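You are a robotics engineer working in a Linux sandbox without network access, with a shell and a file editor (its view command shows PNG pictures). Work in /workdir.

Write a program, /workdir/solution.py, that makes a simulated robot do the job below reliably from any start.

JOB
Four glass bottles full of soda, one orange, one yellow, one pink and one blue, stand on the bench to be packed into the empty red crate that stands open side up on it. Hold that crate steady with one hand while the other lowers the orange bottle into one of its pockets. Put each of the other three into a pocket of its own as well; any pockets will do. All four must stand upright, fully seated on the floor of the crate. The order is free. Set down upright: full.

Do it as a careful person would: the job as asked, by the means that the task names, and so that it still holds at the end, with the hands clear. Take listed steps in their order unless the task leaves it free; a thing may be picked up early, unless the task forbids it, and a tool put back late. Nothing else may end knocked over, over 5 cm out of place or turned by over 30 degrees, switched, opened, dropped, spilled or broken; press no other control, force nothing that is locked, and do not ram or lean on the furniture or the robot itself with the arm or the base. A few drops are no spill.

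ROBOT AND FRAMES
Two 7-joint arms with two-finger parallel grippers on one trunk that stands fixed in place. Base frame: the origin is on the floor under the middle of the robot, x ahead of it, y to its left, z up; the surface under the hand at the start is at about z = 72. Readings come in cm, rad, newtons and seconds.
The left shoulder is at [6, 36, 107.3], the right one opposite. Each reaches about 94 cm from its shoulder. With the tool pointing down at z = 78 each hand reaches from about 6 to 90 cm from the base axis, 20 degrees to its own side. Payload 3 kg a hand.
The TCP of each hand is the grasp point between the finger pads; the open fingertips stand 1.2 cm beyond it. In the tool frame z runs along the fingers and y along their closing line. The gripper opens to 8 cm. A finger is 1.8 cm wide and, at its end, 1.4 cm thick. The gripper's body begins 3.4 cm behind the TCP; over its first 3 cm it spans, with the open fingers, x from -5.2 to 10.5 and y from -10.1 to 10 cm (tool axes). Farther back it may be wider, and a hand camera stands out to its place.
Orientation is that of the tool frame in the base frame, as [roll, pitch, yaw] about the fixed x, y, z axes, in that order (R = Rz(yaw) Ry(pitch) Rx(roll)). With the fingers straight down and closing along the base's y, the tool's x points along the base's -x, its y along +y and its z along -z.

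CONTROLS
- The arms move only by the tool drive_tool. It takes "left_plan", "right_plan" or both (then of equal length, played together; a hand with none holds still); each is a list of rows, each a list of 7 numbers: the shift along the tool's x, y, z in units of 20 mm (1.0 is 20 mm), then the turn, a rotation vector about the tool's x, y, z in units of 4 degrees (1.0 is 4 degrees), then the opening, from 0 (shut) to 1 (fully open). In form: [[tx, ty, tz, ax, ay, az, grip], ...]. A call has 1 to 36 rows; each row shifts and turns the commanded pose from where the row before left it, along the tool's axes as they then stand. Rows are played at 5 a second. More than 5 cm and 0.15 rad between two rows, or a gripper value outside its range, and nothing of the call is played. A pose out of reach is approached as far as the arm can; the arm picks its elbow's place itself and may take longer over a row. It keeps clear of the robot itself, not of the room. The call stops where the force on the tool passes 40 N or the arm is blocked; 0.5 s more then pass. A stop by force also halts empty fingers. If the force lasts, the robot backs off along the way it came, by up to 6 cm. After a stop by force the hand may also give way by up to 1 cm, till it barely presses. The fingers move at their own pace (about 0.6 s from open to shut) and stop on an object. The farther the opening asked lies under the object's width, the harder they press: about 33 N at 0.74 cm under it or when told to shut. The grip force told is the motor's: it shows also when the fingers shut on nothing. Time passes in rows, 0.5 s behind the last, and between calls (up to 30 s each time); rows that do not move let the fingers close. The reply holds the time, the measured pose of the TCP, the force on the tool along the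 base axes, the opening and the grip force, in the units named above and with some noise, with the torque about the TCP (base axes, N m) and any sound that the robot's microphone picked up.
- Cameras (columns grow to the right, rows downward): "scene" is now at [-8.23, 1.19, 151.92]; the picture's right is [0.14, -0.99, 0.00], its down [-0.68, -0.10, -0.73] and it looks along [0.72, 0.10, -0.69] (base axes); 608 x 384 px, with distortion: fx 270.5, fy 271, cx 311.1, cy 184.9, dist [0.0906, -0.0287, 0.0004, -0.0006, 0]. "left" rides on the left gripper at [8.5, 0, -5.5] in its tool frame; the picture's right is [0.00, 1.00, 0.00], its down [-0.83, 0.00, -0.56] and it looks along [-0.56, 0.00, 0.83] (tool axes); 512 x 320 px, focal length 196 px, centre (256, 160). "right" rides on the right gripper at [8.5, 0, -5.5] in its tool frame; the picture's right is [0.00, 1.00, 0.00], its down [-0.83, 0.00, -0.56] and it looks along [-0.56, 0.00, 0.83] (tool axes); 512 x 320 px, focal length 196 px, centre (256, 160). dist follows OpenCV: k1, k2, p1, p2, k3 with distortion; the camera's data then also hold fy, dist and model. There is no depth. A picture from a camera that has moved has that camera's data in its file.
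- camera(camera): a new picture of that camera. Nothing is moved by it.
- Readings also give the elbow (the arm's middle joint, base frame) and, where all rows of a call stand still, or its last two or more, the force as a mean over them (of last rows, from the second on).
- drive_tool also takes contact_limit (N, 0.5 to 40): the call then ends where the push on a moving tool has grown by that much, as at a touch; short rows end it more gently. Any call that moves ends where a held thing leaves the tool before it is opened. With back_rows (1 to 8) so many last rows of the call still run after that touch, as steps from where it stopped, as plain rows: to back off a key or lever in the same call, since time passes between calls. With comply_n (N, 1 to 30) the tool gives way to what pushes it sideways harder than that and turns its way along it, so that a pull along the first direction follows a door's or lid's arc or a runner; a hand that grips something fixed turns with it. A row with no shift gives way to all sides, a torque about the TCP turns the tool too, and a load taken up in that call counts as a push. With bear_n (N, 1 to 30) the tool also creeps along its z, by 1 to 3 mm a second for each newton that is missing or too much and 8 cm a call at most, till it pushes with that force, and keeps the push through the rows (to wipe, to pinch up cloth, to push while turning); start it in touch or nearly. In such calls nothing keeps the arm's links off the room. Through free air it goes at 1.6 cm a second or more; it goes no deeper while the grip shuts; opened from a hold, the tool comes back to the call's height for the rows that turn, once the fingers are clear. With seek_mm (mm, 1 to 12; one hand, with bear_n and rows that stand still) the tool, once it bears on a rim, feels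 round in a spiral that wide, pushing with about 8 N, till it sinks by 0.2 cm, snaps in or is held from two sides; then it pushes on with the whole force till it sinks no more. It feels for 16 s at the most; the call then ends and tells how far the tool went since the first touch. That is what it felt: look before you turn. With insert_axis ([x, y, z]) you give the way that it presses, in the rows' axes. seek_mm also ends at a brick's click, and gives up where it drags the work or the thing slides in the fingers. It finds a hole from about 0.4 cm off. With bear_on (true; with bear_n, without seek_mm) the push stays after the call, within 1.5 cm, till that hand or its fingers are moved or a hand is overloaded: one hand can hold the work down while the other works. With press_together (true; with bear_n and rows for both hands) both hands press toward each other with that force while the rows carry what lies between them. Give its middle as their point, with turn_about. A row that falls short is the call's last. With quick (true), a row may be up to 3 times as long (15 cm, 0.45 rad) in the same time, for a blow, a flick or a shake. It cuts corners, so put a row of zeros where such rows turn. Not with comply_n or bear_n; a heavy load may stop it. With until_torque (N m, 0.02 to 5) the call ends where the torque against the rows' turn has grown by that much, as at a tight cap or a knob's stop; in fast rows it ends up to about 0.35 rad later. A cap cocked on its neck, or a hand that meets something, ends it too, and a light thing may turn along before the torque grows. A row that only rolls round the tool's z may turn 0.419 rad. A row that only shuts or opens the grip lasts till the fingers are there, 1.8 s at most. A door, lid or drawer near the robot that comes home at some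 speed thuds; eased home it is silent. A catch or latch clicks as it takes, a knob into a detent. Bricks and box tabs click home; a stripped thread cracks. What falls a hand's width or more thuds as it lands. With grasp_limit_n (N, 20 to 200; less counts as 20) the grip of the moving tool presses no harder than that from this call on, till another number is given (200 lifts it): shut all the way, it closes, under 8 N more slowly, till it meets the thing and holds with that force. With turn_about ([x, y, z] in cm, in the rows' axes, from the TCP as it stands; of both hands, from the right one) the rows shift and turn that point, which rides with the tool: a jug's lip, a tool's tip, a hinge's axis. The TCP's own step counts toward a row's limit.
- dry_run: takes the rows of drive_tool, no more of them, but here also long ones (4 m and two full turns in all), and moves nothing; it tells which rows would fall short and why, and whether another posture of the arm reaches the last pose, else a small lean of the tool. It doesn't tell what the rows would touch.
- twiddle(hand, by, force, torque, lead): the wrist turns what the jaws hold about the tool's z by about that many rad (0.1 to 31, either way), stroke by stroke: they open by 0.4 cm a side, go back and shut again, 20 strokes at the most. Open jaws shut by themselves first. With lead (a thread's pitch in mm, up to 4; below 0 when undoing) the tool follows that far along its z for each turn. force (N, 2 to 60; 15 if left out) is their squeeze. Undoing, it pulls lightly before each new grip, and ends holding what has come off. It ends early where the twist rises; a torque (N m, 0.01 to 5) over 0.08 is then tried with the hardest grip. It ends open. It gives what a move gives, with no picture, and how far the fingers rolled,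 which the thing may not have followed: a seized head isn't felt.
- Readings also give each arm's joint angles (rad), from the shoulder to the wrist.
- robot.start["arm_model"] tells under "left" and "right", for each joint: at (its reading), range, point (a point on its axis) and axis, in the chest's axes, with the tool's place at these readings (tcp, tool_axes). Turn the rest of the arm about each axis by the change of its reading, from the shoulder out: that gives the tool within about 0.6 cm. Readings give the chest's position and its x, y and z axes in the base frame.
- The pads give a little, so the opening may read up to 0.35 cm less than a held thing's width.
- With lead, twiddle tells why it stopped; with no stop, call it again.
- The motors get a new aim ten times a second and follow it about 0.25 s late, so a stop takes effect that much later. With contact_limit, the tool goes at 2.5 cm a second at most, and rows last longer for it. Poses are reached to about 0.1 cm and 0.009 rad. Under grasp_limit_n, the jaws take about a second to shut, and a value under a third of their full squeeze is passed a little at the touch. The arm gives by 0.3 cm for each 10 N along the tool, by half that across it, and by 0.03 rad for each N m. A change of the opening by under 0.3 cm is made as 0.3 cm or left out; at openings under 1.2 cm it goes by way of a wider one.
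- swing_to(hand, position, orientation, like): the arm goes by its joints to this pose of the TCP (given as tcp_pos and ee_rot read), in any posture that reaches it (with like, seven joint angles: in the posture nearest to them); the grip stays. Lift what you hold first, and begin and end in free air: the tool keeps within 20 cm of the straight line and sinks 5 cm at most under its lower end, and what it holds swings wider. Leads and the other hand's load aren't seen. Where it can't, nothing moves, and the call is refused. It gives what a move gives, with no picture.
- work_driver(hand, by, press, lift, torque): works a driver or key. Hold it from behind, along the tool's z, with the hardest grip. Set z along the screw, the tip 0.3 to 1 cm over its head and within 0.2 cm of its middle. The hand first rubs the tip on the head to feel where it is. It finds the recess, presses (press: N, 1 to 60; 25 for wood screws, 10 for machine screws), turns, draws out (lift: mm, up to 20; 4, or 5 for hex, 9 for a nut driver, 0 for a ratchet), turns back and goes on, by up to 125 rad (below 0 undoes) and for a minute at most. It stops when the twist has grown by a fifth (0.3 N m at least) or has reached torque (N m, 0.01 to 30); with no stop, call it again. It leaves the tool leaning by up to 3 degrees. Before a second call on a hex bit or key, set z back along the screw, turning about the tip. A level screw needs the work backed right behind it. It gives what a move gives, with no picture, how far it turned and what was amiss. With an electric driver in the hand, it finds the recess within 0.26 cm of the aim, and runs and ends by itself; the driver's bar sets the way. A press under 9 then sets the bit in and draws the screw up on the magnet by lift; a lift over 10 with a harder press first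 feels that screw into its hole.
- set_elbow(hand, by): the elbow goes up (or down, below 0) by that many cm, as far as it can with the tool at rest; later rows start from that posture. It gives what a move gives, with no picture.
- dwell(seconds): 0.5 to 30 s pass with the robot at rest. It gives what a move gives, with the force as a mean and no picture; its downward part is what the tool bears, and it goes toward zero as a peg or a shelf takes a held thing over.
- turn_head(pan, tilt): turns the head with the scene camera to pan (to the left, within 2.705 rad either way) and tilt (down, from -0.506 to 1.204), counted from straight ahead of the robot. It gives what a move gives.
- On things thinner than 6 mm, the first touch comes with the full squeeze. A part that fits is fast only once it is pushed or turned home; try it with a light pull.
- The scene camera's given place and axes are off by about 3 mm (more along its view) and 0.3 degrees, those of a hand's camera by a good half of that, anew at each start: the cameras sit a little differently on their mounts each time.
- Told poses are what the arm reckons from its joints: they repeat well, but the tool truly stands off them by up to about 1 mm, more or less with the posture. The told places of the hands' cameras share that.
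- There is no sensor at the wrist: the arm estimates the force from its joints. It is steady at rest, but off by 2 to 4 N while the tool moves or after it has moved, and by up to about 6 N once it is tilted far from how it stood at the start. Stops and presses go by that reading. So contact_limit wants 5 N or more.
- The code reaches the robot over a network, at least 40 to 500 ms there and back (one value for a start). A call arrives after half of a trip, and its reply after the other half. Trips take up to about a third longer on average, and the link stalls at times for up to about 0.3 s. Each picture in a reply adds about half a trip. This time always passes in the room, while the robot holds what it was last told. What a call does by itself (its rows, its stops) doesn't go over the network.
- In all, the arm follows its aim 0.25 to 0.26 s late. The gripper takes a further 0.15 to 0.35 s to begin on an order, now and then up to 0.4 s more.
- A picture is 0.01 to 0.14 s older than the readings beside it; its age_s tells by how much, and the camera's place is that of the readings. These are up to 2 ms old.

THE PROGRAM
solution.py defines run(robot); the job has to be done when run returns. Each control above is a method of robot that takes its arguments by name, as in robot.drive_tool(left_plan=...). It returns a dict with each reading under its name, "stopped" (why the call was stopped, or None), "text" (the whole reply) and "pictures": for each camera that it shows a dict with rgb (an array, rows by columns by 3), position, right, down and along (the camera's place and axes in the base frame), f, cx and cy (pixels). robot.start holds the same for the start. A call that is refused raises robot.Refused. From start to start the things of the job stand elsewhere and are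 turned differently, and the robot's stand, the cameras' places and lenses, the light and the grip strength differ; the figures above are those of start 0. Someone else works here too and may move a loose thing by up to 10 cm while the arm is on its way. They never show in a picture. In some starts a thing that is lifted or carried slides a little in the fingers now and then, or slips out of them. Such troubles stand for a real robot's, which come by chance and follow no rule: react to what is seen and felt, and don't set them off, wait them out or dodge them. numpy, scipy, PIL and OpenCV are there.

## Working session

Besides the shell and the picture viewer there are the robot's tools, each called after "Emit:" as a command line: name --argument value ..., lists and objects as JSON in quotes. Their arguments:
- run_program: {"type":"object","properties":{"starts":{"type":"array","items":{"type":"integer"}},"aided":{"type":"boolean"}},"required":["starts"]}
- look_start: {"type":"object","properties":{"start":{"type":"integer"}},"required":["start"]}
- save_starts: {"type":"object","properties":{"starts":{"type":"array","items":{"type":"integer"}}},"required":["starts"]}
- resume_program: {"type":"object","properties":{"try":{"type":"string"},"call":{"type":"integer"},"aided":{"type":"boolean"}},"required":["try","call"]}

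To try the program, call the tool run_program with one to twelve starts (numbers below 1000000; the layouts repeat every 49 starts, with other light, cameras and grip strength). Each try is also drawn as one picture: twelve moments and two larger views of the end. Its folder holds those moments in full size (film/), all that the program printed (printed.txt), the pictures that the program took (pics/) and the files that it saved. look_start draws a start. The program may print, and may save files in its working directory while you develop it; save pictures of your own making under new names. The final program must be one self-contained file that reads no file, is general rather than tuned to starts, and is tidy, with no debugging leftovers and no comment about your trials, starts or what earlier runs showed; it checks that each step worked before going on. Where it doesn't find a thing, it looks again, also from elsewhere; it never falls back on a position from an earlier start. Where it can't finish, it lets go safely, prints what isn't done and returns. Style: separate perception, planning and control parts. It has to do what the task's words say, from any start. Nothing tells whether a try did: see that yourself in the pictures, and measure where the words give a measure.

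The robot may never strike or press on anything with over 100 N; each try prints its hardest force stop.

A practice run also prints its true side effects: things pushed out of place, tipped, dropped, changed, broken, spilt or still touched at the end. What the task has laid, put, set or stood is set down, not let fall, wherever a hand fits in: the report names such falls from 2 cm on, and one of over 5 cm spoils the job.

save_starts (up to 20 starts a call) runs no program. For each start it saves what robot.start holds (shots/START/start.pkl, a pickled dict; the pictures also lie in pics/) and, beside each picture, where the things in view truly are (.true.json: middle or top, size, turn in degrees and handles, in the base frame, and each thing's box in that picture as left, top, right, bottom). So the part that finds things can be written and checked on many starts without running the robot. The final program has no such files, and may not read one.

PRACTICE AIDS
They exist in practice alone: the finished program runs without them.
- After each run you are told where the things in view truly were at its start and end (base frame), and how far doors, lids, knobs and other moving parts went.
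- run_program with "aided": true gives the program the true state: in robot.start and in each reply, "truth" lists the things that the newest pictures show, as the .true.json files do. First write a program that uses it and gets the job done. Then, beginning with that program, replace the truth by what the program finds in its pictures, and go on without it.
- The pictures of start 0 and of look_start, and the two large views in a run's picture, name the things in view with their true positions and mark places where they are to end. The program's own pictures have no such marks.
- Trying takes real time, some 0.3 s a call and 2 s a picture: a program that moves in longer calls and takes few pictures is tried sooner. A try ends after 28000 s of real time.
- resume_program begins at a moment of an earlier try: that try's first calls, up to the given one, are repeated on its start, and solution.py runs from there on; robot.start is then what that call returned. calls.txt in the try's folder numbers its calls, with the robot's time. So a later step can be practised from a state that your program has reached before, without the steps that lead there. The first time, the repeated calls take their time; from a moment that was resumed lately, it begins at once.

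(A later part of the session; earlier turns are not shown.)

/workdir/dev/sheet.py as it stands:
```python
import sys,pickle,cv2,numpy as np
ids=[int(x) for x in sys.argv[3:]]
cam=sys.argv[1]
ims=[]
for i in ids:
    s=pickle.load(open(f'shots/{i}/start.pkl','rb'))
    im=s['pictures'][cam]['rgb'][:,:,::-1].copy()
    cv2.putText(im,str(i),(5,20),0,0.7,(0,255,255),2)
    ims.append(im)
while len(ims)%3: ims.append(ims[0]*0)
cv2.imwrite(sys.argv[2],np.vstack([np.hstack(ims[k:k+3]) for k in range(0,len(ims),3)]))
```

View /workdir/v/a.png

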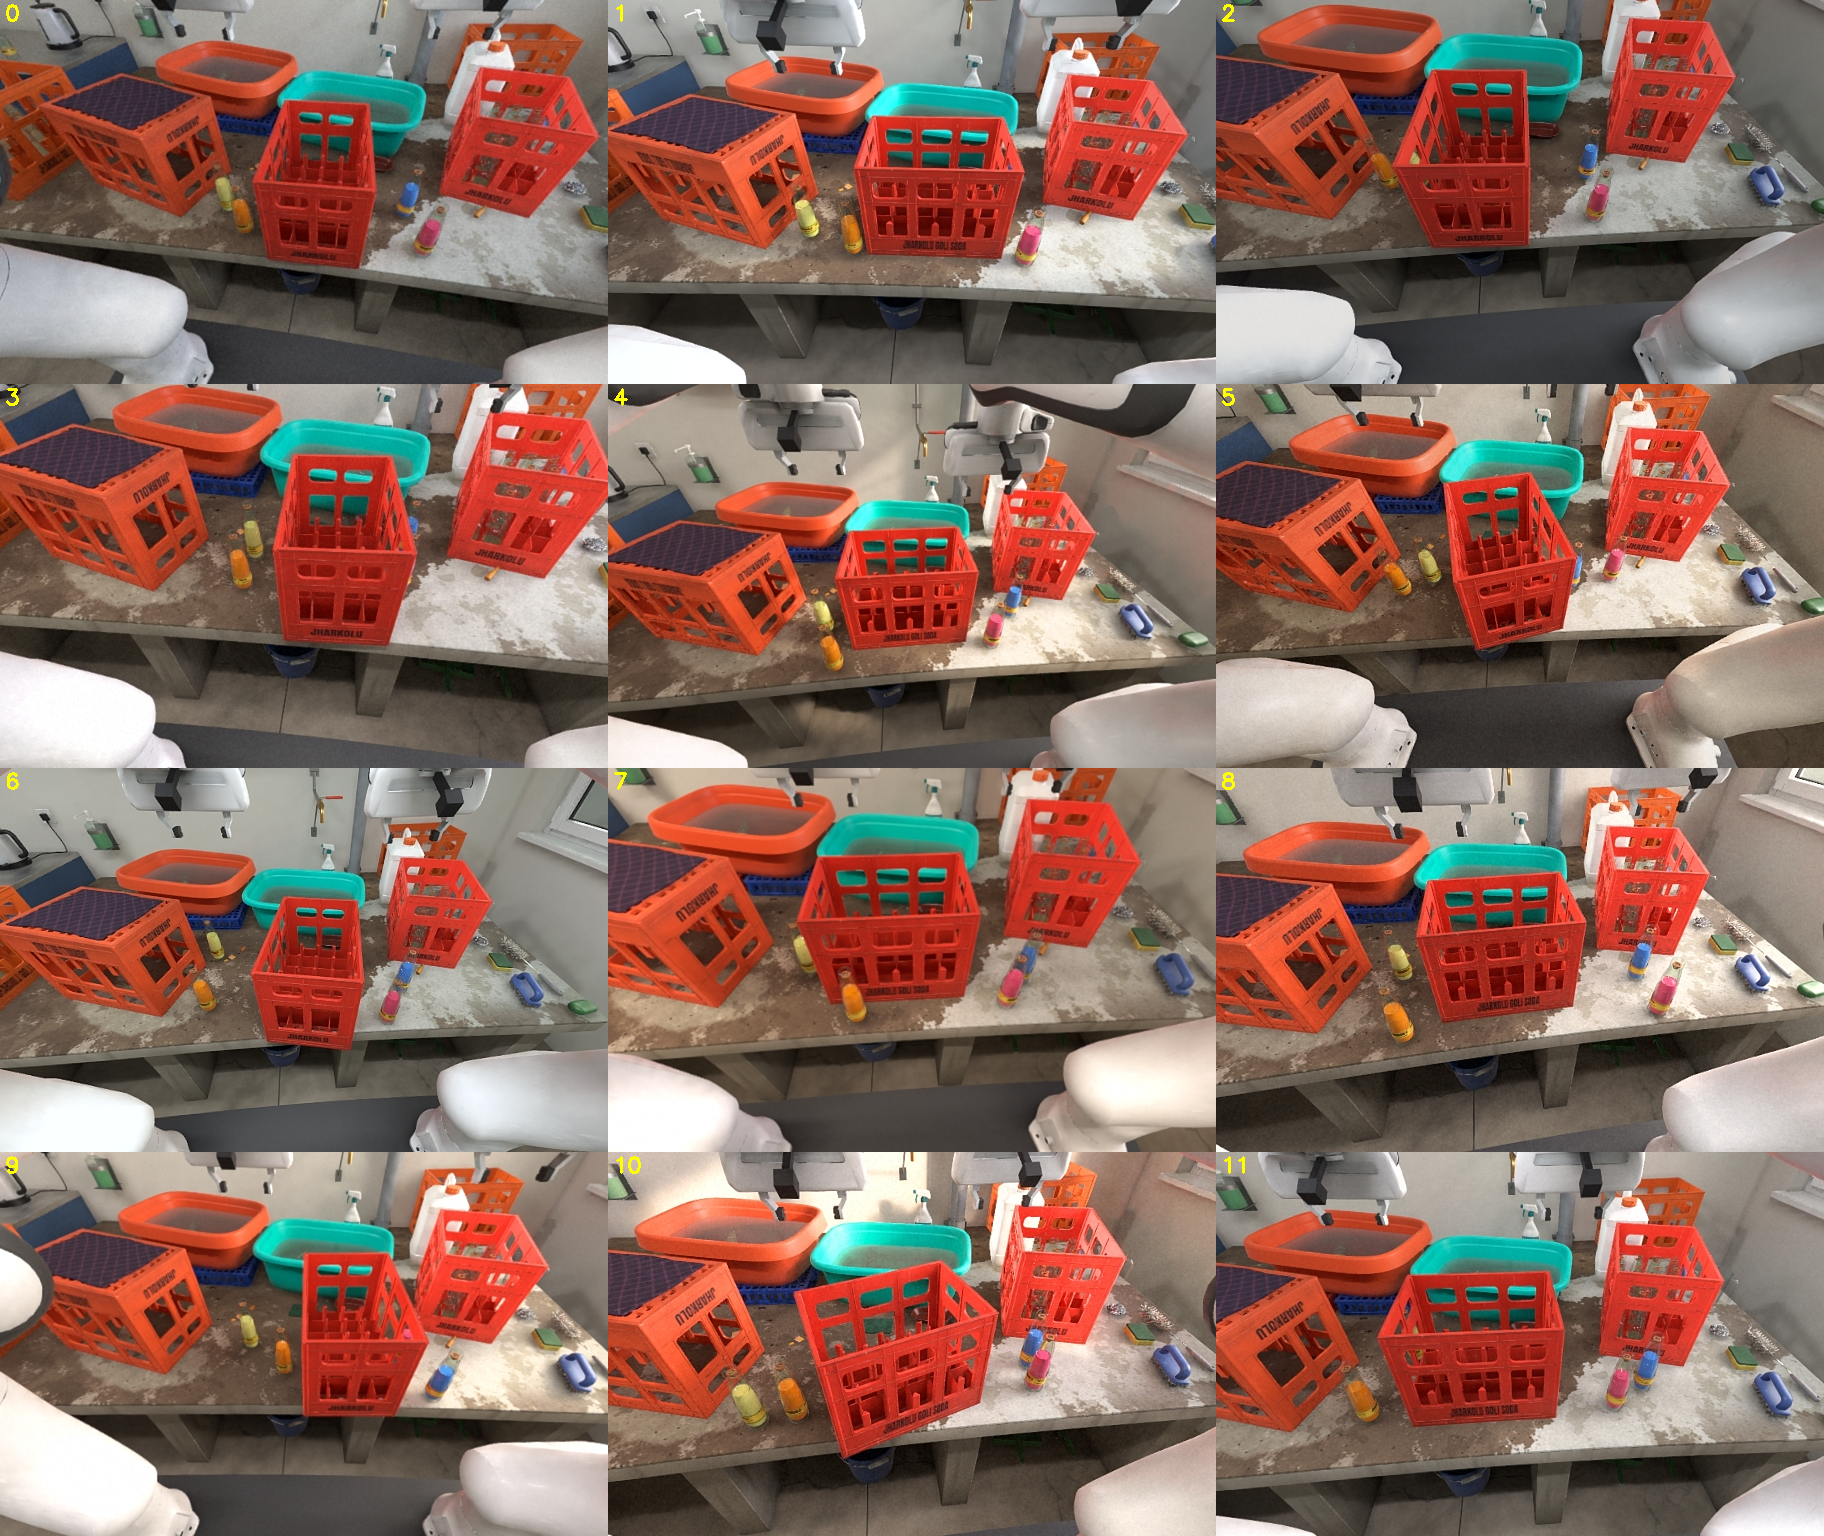

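View /workdir/v/b.png

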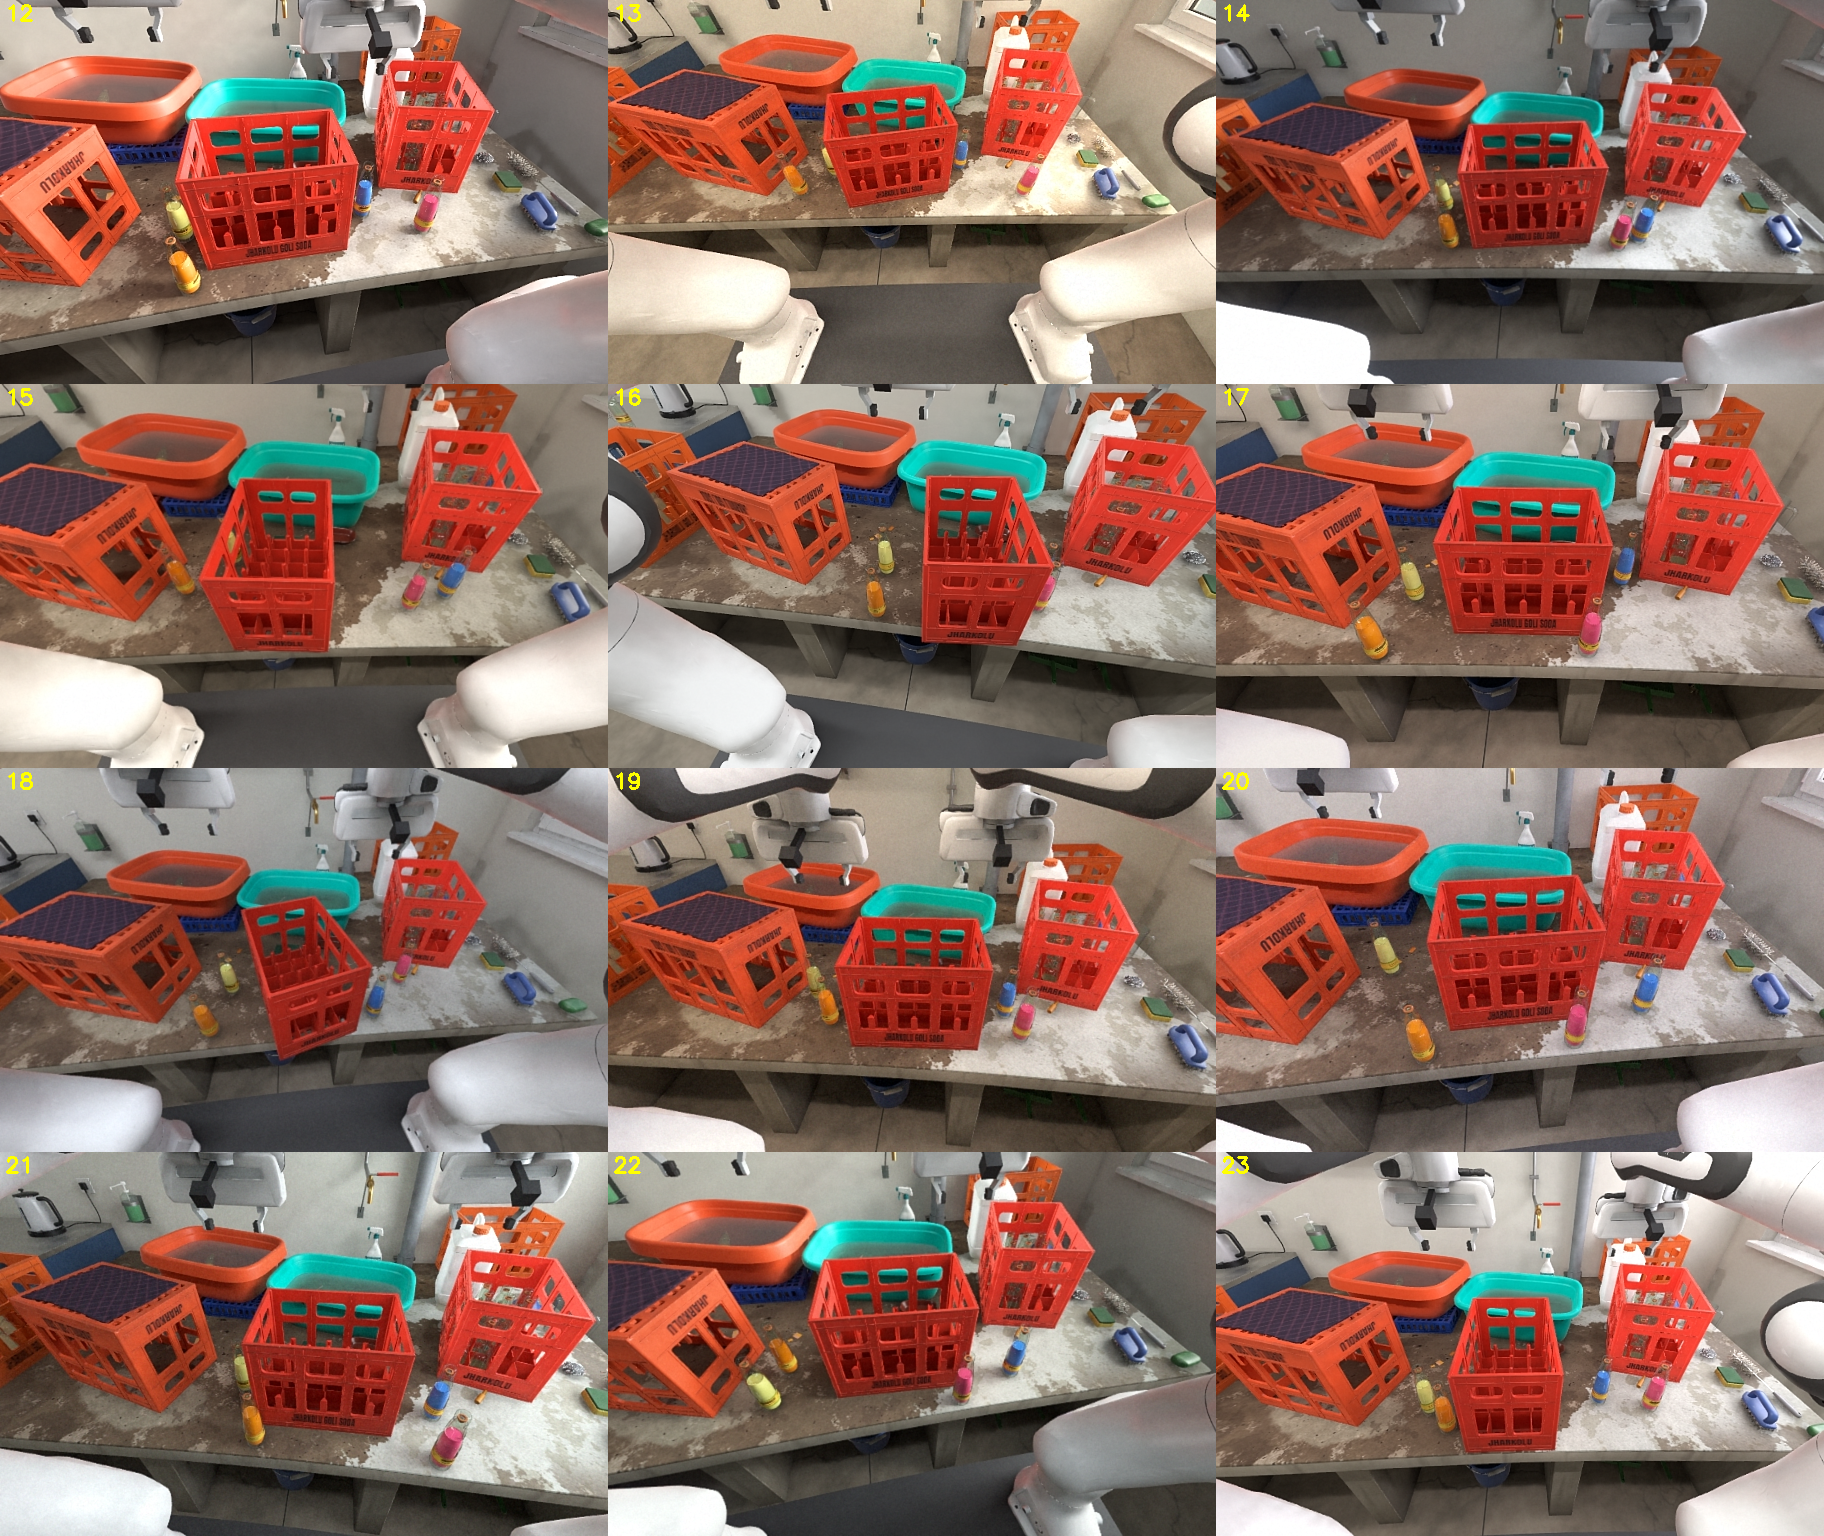

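```bash
cd /workdir; python3 dev/sheet.py left v/a.png 0 1 2 3 4 5 6 7 8 9 10 11;python3 dev/sheet.py right v/b.png 0 1 2 3 4 5 6 7 8 9 10 11; python3 -c "
import pickle,cv2
s=pickle.load(open('shots/9/start.pkl','rb'))
cv2.imwrite('v/c.png',cv2.resize(s['pictures']['right']['rgb'][:,:,::-1],None,fx=3,fy=3,interpolation=cv2.INTER_CUBIC))
"
```

```text
(no output)
```

View /workdir/v/a.png

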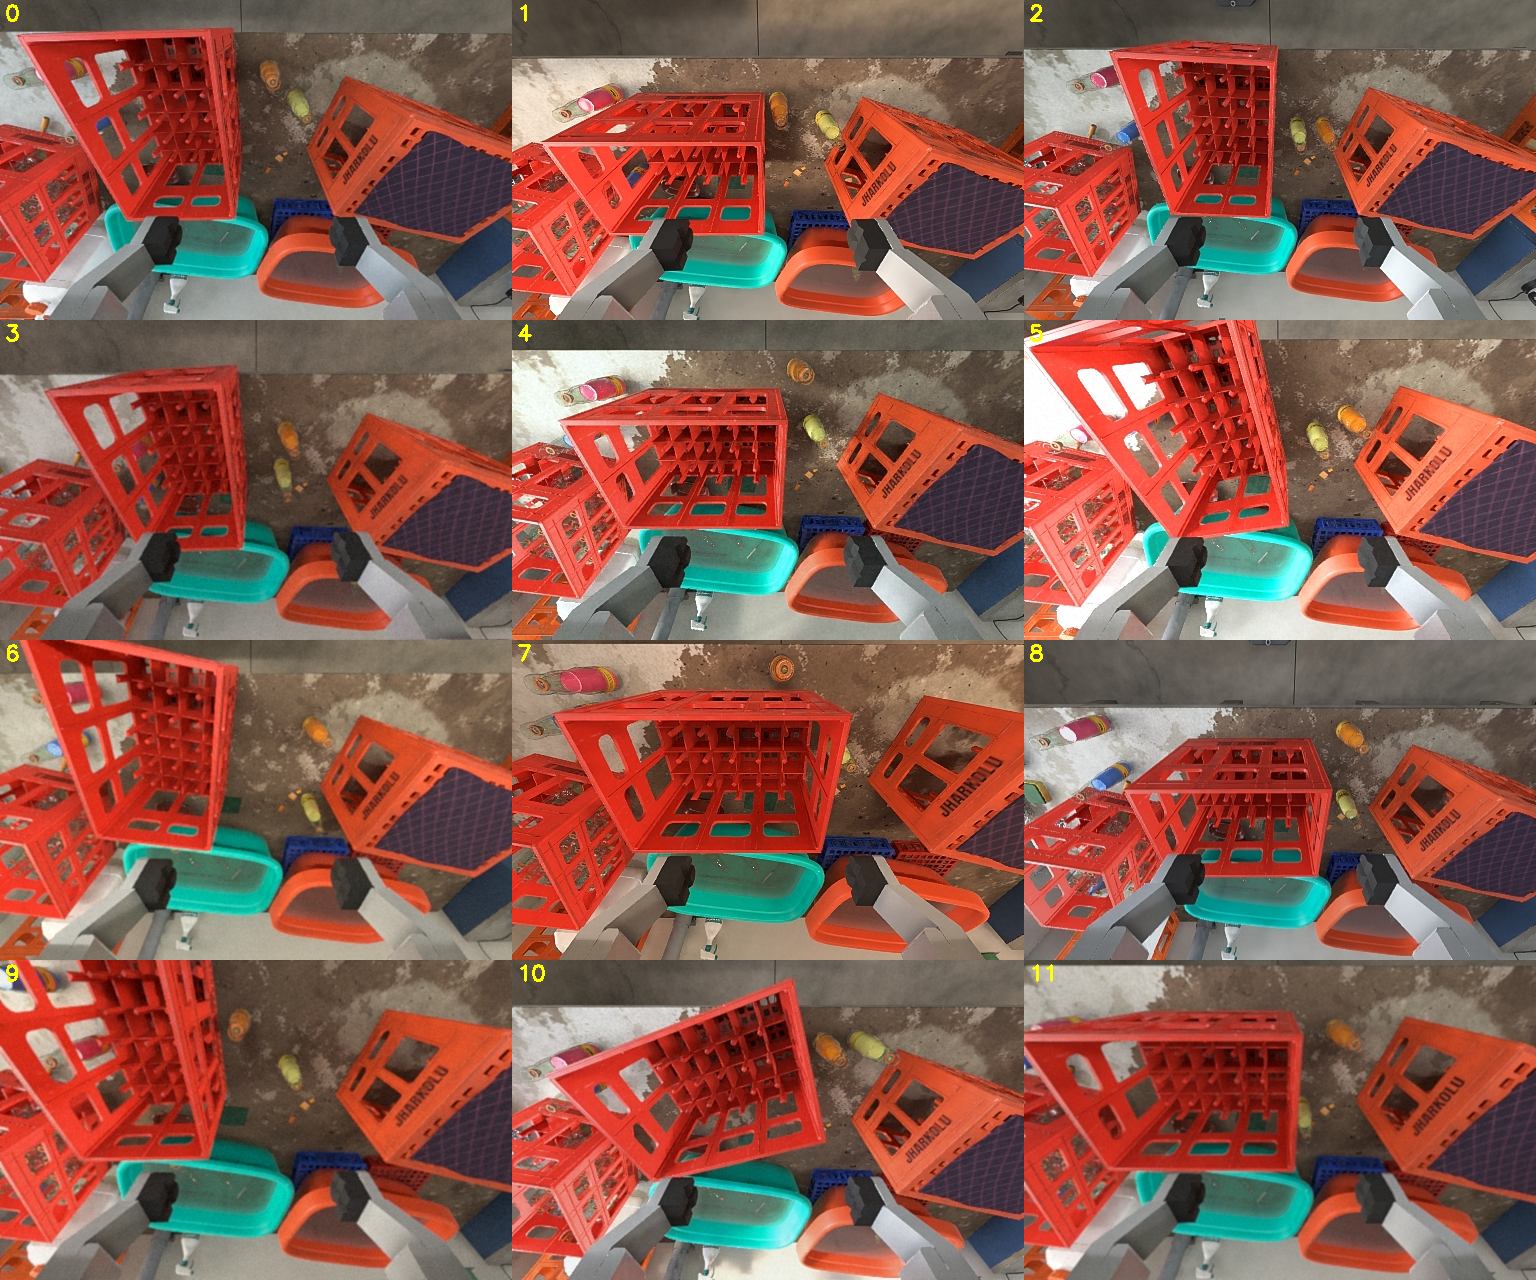

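View /workdir/v/b.png

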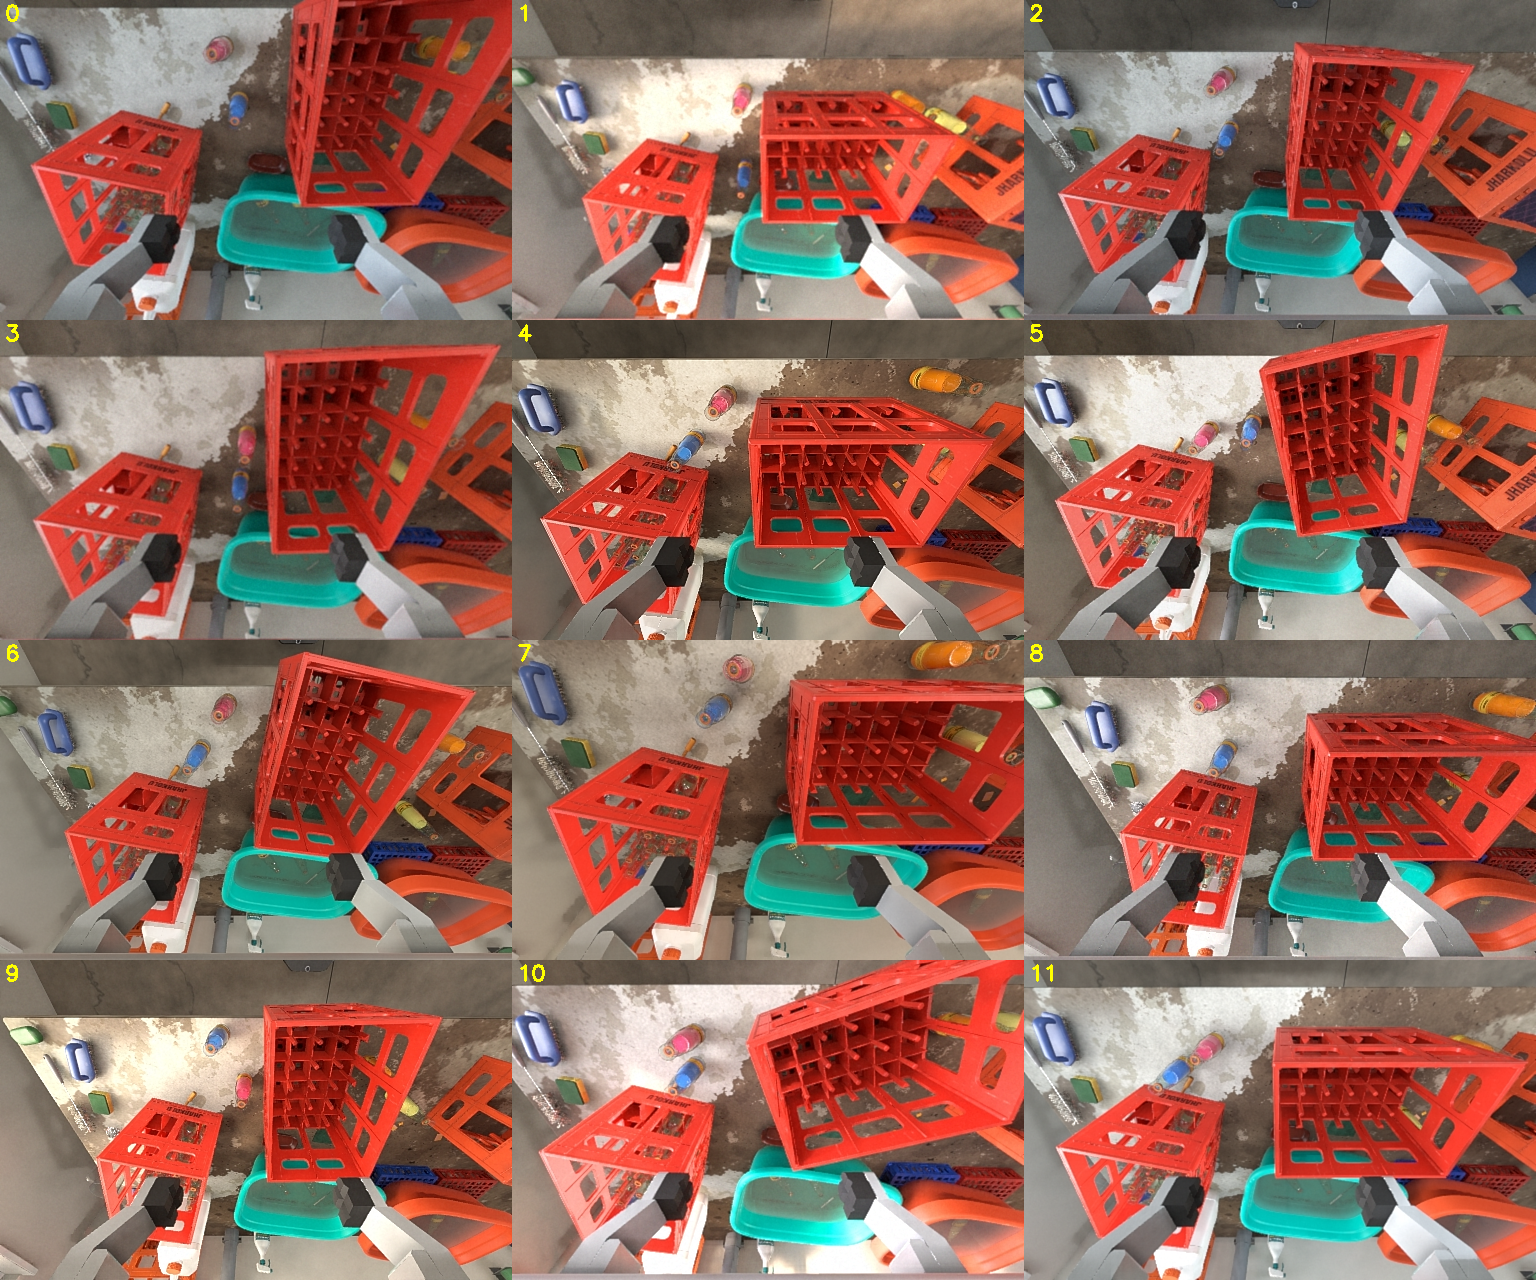

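View /workdir/v/c.png

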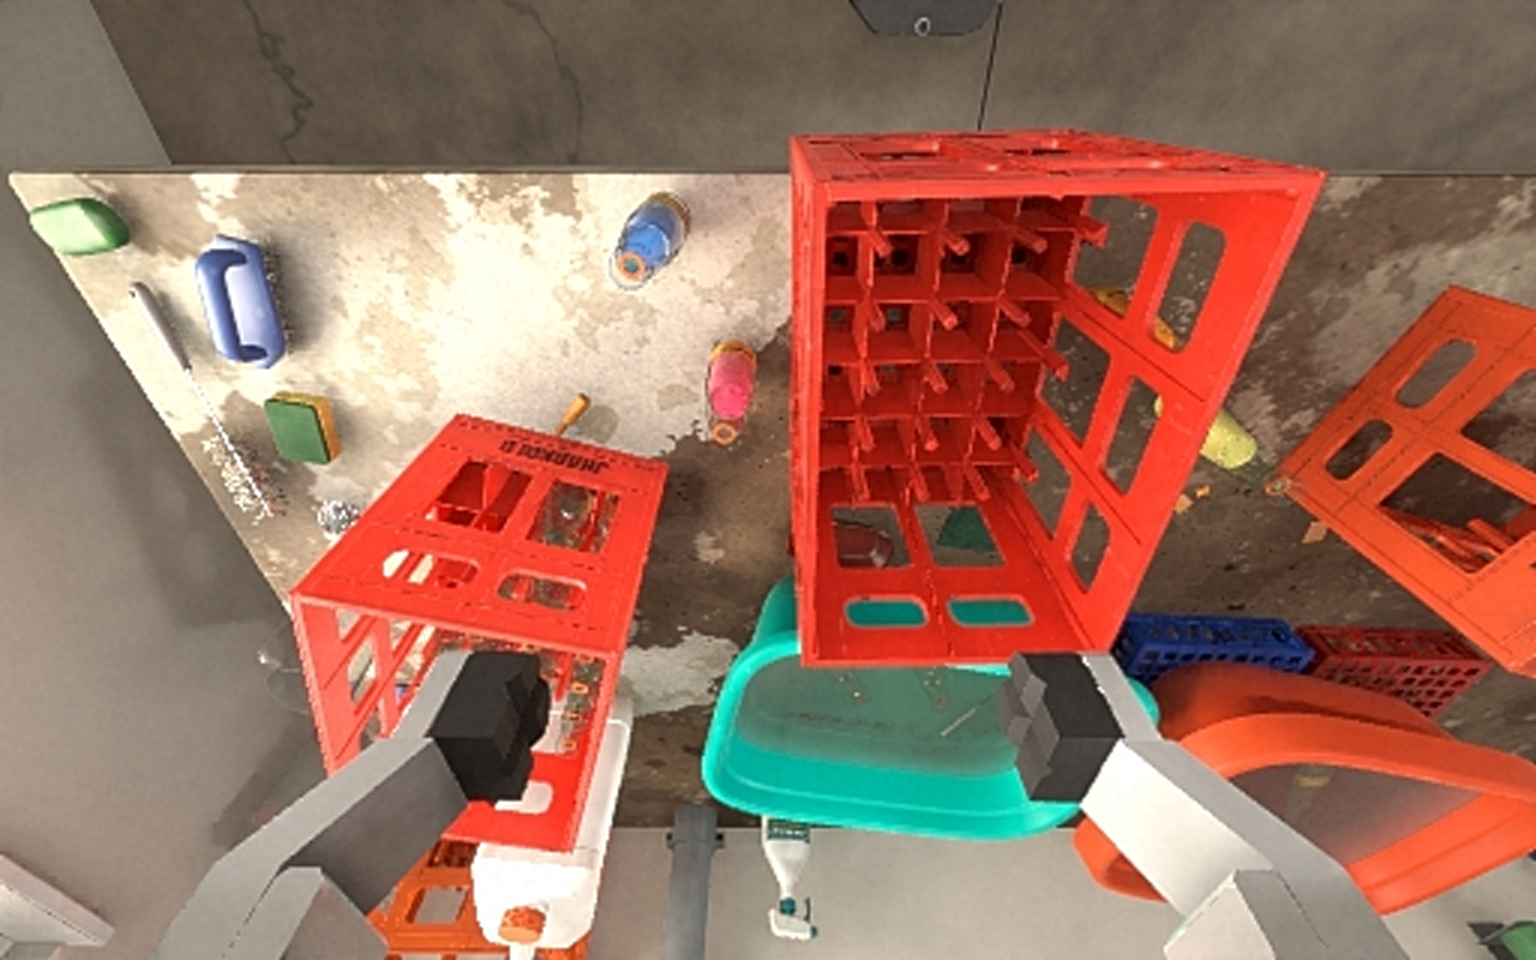

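```bash
cd /workdir; cat > dev/base.py <<'E'
import numpy as np, pickle, time
from scipy.spatial.transform import Rotation as Rot
def Rm(rpy): return Rot.from_euler('xyz',rpy).as_matrix()
def toolR(psi,lean=0.):
    "psi: heading of tool x; lean>0: wrist goes toward tool +x"
    c,s=np.cos(psi),np.sin(psi)
    R=np.array([[c,s,0],[s,-c,0],[0,0,-1.]])
    return R@Rot.from_rotvec([0,-lean,0]).as_matrix()
class X:
    def __init__(s,robot):
        s.r=robot; s.last=robot.start; s.grip={'left':1.,'right':1.}; s.log=[]
    def pose(s,h): return np.array(s.last[h+'_tcp_pos']),Rm(s.last[h+'_ee_rot'])
    def rows(s,h,p,R,step=3.,rstep=0.1,g=None):
        p0,R0=s.pose(h); p=np.array(p,float)
        rv=Rot.from_matrix(R0.T@R).as_rotvec()
        n=int(max(1,np.ceil(np.linalg.norm(p-p0)/step),np.ceil(np.linalg.norm(rv)/rstep)))
        out=[];Rc=R0
        for i in range(n):
            out.append(list(Rc.T@(p-p0)/n/2)+list(np.degrees(rv/n)/4)+[s.grip[h] if g is None else g])
            Rc=Rc@Rot.from_rotvec(rv/n).as_matrix()
        return [[float(x) for x in r] for r in out]
    def go(s,h,p,R,step=3.,rstep=0.1,g=None,**k):
        if g is not None: s.grip[h]=g
        rows=s.rows(h,p,R,step,rstep)
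        for i in range(0,len(rows),36):
            t=time.time()
            s.last=s.r.drive_tool(**{h+'_plan':rows[i:i+36]},**k)
            if s.last['stopped']: break
        q,Q=s.pose(h)
        print(h,'t',s.last['t'],'err',np.round(q-p,2),np.round(Rot.from_matrix(Q@R.T).as_rotvec(),3),'F',s.last[h+'_contact_force'],'w',s.last[h+'_grip_width'],s.last[h+'_grip_force'],'stop',s.last['stopped'],'q',s.last[h+'_joint angles'],list(s.last.get('pictures',{})))
        return s.last
    def pic(s,c,tag=''):
        r=s.r.camera(camera=c)
        s.log.append((tag,c,r['pictures'][c],{k:v for k,v in r.items() if k!='pictures'},{k:v for k,v in s.last.items() if k!='pictures'}))
        return r
    def save(s): pickle.dump(s.log,open('log.pkl','wb'))
E
cat > dev/e1.py <<'E'
def run(robot):
    x=X(robot); D=np.radians
    r=x.go('right',[45,-35,137],toolR(D(180)))
    print(r['text']); print(r.keys())
    r=x.pic('left'); print(r['text'],r.keys())
    x.go('left',[59.5,7.8,128],toolR(D(180)))
    x.pic('left','c1')
    x.go('left',[62,7.8,118],toolR(D(180),D(-20)))
    x.pic('left','c2')
    x.go('left',[59.5,7.8,118],toolR(D(90),0))
    x.pic('left','c3')
    x.go('left',[59.5,4.4,104],toolR(D(92),0))
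    x.pic('left','c4'); x.pic('scene','c4')
    x.go('left',[59.5,4.4,96],toolR(D(92),0),contact_limit=8)
    x.pic('left','c5'); x.pic('scene','c5')
    x.go('left',[59.5,4.4,125],toolR(D(92),0))
    x.pic('scene','side')
    # bottle close-ups with the right hand
    x.go('right',[48,-28,115],toolR(D(180)))
    x.pic('right','b1')
    x.go('right',[48,-28,102],toolR(D(180)))
    x.pic('right','b2')
    x.go('right',[38,-28,102],toolR(D(180),D(30)))
    x.pic('right','b3')
    x.go('right',[36,-28,92],toolR(D(180),D(50)))
    x.pic('right','b4')
    x.go('right',[36,-28,115],toolR(D(180),D(30)))
    x.go('right',[45,-28,135],toolR(D(270),D(55)))
    x.pic('right','h1')
    x.go('left',[50,0,128],toolR(D(180),0))
    x.pic('right','h2')
    x.go('left',[50,0,128],toolR(D(135),0))
    x.pic('right','h3')
    print(robot.dry_run(left_plan=[[-20,0,0,0,0,0,1]]))
    x.save()
E
cat dev/base.py dev/e1.py > solution.py
```

```text
(no output)
```

Emit:
run_program --starts '[0]' --aided true

```text
start 0: the program ran to its end; ended at 48 s after 32 calls; force stops 0; side effects: none; picture: runs/004_start0/film.png
truly, at the start (base frame, cm): spare crate middle [59.5, 7.8, 89.5], turned 2.0 degrees; full orange soda middle [48.0, 33.0, 83.4], turned -90.0 degrees; full lemon soda middle [57.3, 42.5, 83.4], turned 26.0 degrees; full rose soda middle [48.0, -28.0, 83.4], turned -90.0 degrees; full blueberry soda middle [63.8, -23.9, 83.4], turned 77.0 degrees
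truly, at the end (base frame, cm): spare crate middle [59.5, 7.8, 89.5], turned 2.0 degrees; full orange soda middle [48.0, 33.0, 83.4], turned -90.0 degrees; full lemon soda middle [57.3, 42.5, 83.4], turned 26.0 degrees; full rose soda middle [48.0, -28.0, 83.4], turned -90.0 degrees; full blueberry soda middle [63.8, -23.9, 83.4], turned 77.0 degrees
truly, parts that move: marble slides from 0 (shut) to 53 (open) mm: 53 at the start, 53 to 53 on the way, 53 at the end
[]
left t 22.2 err [-0.18  0.01  0.  ] [-0.002 -0.004  0.003] F [-1.1, 0.7, -0.9] w 7.99 0.0 stop None q [0.18, 0.237, 0.428, 1.323, -0.099, 1.599, -0.939] []
right t 25.0 err [ 0.04 -0.04 -0.08] [0.001 0.002 0.001] F [-1.1, 0.6, 1.1] w 7.99 0.1 stop None q [0.195, -0.41, -0.007, 2.293, -0.003, 1.26, 0.19] []
right t 27.2 err [-0.01 -0.05  0.05] [ 0.001 -0.    -0.002] F [-0.5, -0.1, 1.8] w 7.99 0.1 stop None q [0.19, -0.298, -0.003, 2.532, -0.002, 0.908, 0.188] []
right t 31.7 err [0.05 0.05 0.05] [-0.001 -0.005 -0.002] F [-1.8, -1.0, 0.9] w 7.99 0.1 stop None q [-0.548, -1.496, 1.107, 3.033, 1.354, 1.073, -0.517] []
right t 33.3 err [2.03 0.09 9.7 ] [ 0.001  0.339 -0.001] F [-1.4, -0.5, -0.2] w 7.99 0.0 stop None q [-0.641, -1.719, 1.19, 3.033, 1.482, 1.299, -0.546] []
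right t 35.5 err [-0.04 -0.02  0.03] [-0.006 -0.001  0.   ] F [-3.0, -1.1, 0.5] w 7.99 0.1 stop None q [-0.585, -1.506, 0.653, 2.843, 0.866, 1.257, -0.419] []
right t 39.8 err [ 0.08  0.   -0.05] [-0.002  0.004 -0.004] F [0.4, -0.6, -1.9] w 7.99 0.0 stop None q [-0.218, -0.468, -0.031, 2.028, 0.93, 1.778, -1.702] []
left t 44.1 err [ 0.07 -0.04 -0.1 ] [0.004 0.    0.006] F [-1.2, 0.6, -1.0] w 7.99 0.1 stop None q [0.314, 0.07, 0.393, 1.452, -0.028, 1.627, 0.709] []
left t 46.9 err [-0.05  0.01  0.08] [-0.007  0.002 -0.008] F [-1.1, 1.7, -0.3] w 7.99 0.1 stop None q [0.295, 0.063, 0.408, 1.457, -0.019, 1.625, -0.093] []
{'stopped': None, 'text': 'left hand would fall short: row 1 (row 1: the arm is stretched; short by 29.1 cm and 0.0 rad; no clear posture reaches the last pose from here)', 'left hand would fall short': 'row 1 (row 1: the arm is stretched; short by 29.1 cm and 0.0 rad; no clear posture reaches the last pose from here)', 'truth': [{'name': 'spare crate', 'centre': [59.5, 7.8, 89.5], 'size': [43.3, 29.6, 35.0], 'yaw': 2.0, 'tilt': 0, 'foot_top_z': [72.0, 107.0], 'handles': [[38.4, 1.6, 104.9], [80.9, 2.8, 104.9]]}, {'name': 'full orange soda', 'centre': [48.0, 33.0, 83.4], 'size': [5.9, 5.6, 22.8], 'yaw': -90.0, 'tilt': 0, 'foot_top_z': [72.0, 94.8]}, {'name': 'full lemon soda', 'centre': [57.3, 42.5, 83.4], 'size': [5.9, 5.6, 22.8], 'yaw': 26.0, 'tilt': 0, 'foot_top_z': [72.0, 94.8]}, {'name': 'full rose soda', 'centre': [48.0, -28.0, 83.4], 'size': [5.9, 5.6, 22.8], 'yaw': -90.0, 'tilt': 0, 'foot_top_z': [72.0, 94.8]}, {'name': 'full blueberry soda', 'centre': [63.8, -23.9, 83.4], 'size': [5.9, 5.6, 22.8], 'yaw': 77.0, 'tilt': 0, 'foot_top_z': [72.0, 94.8]}], 'pictures': {}}
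```

```bash
cd /workdir; ls runs/004_start0 runs/004_start0/pics; cut -c1-400 runs/004_start0/printed.txt | head -60; cat runs/004_start0/calls.txt | head -8; cat > dev/mont.py <<'E'
import sys,pickle,cv2,numpy as np
log=pickle.load(open(sys.argv[1],'rb')); sc=float(sys.argv[3]); nc=int(sys.argv[4])
ids=[int(x) for x in sys.argv[5:]] or range(len(log))
ims=[]
for i in ids:
    e=log[i]; im=e[2]['rgb'][:,:,::-1]
    im=cv2.resize(im,(int(512*sc),int(320*sc)),interpolation=cv2.INTER_CUBIC if sc>1 else cv2.INTER_AREA)
    cv2.putText(im,f'{i} {e[0]} {e[1]}',(5,20),0,0.6,(0,255,255),2); ims.append(im)
while len(ims)%nc: ims.append(ims[0]*0)
cv2.imwrite(sys.argv[2],np.vstack([np.hstack(ims[k:k+nc]) for k in range(0,len(ims),nc)]))
E
python3 dev/mont.py runs/004_start0/log.pkl v/a.png 1.2 3
```

```text
runs/004_start0:
calls.txt
film
film.png
log.pkl
pics
printed.txt
solution.py

runs/004_start0/pics:
000_left.json
000_left.png
000_right.json
000_right.png
000_scene.json
000_scene.png
002_left.json
002_left.png
004_left.json
004_left.png
007_left.json
007_left.png
010_left.json
010_left.png
012_left.json
012_left.png
013_scene.json
013_scene.png
015_left.json
015_left.png
016_scene.json
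016_scene.png
018_scene.json
018_scene.png
020_right.json
020_right.png
022_right.json
022_right.png
025_right.json
025_right.png
027_right.json
027_right.png
031_right.json
031_right.png
033_right.json
033_right.png
036_right.json
036_right.png
right t 1.9 err [-0.01 -0.01 -0.01] [0.002 0.    0.001] F [0.0, 1.3, 1.1] w 7.99 0.1 stop None q [0.168, -0.403, -0.099, 1.703, -0.038, 1.838, 0.066] []
t: 1.9
left_tcp_pos: [45.71, 29.05, 136.89]
left_ee_rot: [-3.142, 0.0, 3.14]
left_contact_force: [0.1, -0.8, -0.3]
left_wrist_torque: [0.04, -0.13, 0.03]
left_grip_width: 7.99
left_grip_force: 0.1
left_joint angles: [0.11, -0.363, 0.045, 1.674, 0.016, 1.831, 0.155]
left_elbow: [2.51, 36.0, 139.79]
right_tcp_pos: [44.99, -35.01, 136.99]
right_ee_rot: [3.14, 0.0, -3.141]
right_contact_force: [0.0, 1.3, 1.1]
right_wrist_torque: [-0.12, 0.06, -0.01]
right_grip_width: 7.99
right_grip_force: 0.1
right_joint angles: [0.168, -0.403, -0.099, 1.703, -0.038, 1.838, 0.066]
right_elbow: [1.41, -37.61, 139.61]
right joints allow a turn about the tool's z of: [2.094, -5.061]
chest position: [0.01, 0.02, 107.29]
chest axes: [[1.0, -0.0001, -0.0002], [0.0001, 1.0, -0.0002], [0.0002, 0.0002, 1.0]]
head pan, tilt: [0.145, 0.759]
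dict_keys(['stopped', 'text', 't', 'left_tcp_pos', 'left_ee_rot', 'left_contact_force', 'left_wrist_torque', 'left_grip_width', 'left_grip_force', 'left_joint angles', 'left_elbow', 'right_tcp_pos', 'right_ee_rot', 'right_contact_force', 'right_wrist_torque', 'right_grip_width', 'right_grip_force', 'right_joint angles', 'right_elbow', "right joints allow a turn about the tool's z of", 'chest posit
taken dict_keys(['stopped', 'text', 'taken', 'truth', 'pictures'])
left t 4.8 err [-0.06  0.03 -0.02] [ 0.002 -0.    -0.002] F [-1.9, 1.0, 0.5] w 7.99 0.1 stop None q [0.265, 0.202, 0.264, 1.276, -0.054, 1.672, 0.517] []
left t 7.0 err [ 0.06 -0.01 -0.05] [-0.003 -0.     0.007] F [-1.1, 1.0, -0.7] w 7.99 0.1 stop None q [0.248, 0.515, 0.257, 1.044, 0.044, 1.904, 0.506] []
left t 11.5 err [-0.04  0.02  0.02] [ 0.004 -0.004 -0.005] F [0.8, 2.0, 2.1] w 7.99 0.1 stop None q [0.103, 0.143, 0.415, 1.62, -0.063, 1.389, -1.049] []
left t 13.8 err [ 0.   -0.03  0.06] [-0.     0.004 -0.004] F [-1.1, -0.6, 0.1] w 7.99 0.0 stop None q [0.152, 0.269, 0.417, 1.82, -0.12, 1.08, -0.925] []
left t 18.5 err [-0.02 -0.05 -0.04] [-0.     0.004 -0.004] F [-1.1, 1.6, -0.1] w 7.99 0.1 stop None q [0.169, 0.367, 0.394, 1.906, -0.173, 0.906, -0.892] []
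left t 22.2 err [-0.18  0.01  0.  ] [-0.002 -0.004  0.003] F [-1.1, 0.7, -0.9] w 7.99 0.0 stop None q [0.18, 0.237, 0.428, 1.323, -0.099, 1.599, -0.939] []
right t 25.0 err [ 0.04 -0.04 -0.08] [0.001 0.002 0.001] F [-1.1, 0.6, 1.1] w 7.99 0.1 stop None q [0.195, -0.41, -0.007, 2.293, -0.003, 1.26, 0.19] []
right t 27.2 err [-0.01 -0.05  0.05] [ 0.001 -0.    -0.002] F [-0.5, -0.1, 1.8] w 7.99 0.1 stop None q [0.19, -0.298, -0.003, 2.532, -0.002, 0.908, 0.188] []
right t 31.7 err [0.05 0.05 0.05] [-0.001 -0.005 -0.002] F [-1.8, -1.0, 0.9] w 7.99 0.1 stop None q [-0.548, -1.496, 1.107, 3.033, 1.354, 1.073, -0.517] []
right t 33.3 err [2.03 0.09 9.7 ] [ 0.001  0.339 -0.001] F [-1.4, -0.5, -0.2] w 7.99 0.0 stop None q [-0.641, -1.719, 1.19, 3.033, 1.482, 1.299, -0.546] []
right t 35.5 err [-0.04 -0.02  0.03] [-0.006 -0.001  0.   ] F [-3.0, -1.1, 0.5] w 7.99 0.1 stop None q [-0.585, -1.506, 0.653, 2.843, 0.866, 1.257, -0.419] []
right t 39.8 err [ 0.08  0.   -0.05] [-0.002  0.004 -0.004] F [0.4, -0.6, -1.9] w 7.99 0.0 stop None q [-0.218, -0.468, -0.031, 2.028, 0.93, 1.778, -1.702] []
left t 44.1 err [ 0.07 -0.04 -0.1 ] [0.004 0.    0.006] F [-1.2, 0.6, -1.0] w 7.99 0.1 stop None q [0.314, 0.07, 0.393, 1.452, -0.028, 1.627, 0.709] []
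left t 46.9 err [-0.05  0.01  0.08] [-0.007  0.002 -0.008] F [-1.1, 1.7, -0.3] w 7.99 0.1 stop None q [0.295, 0.063, 0.408, 1.457, -0.019, 1.625, -0.093] []
{'stopped': None, 'text': 'left hand would fall short: row 1 (row 1: the arm is stretched; short by 29.1 cm and 0.0 rad; no clear posture reaches the last pose from here)', 'left hand would fall short': 'row 1 (row 1: the arm is stretched; short by 29.1 cm and 0.0 rad; no clear posture reaches the last pose from here)', 'truth': [{'name': 'spare crate', 'centre': [59.5, 7.8, 89.5], 'size': [43.3, 
1 1.9 s drive_tool
2 2.2 s camera
3 4.8 s drive_tool
4 5.1 s camera
5 7.0 s drive_tool
6 7.2 s camera
7 11.5 s drive_tool
8 11.8 s camera
```

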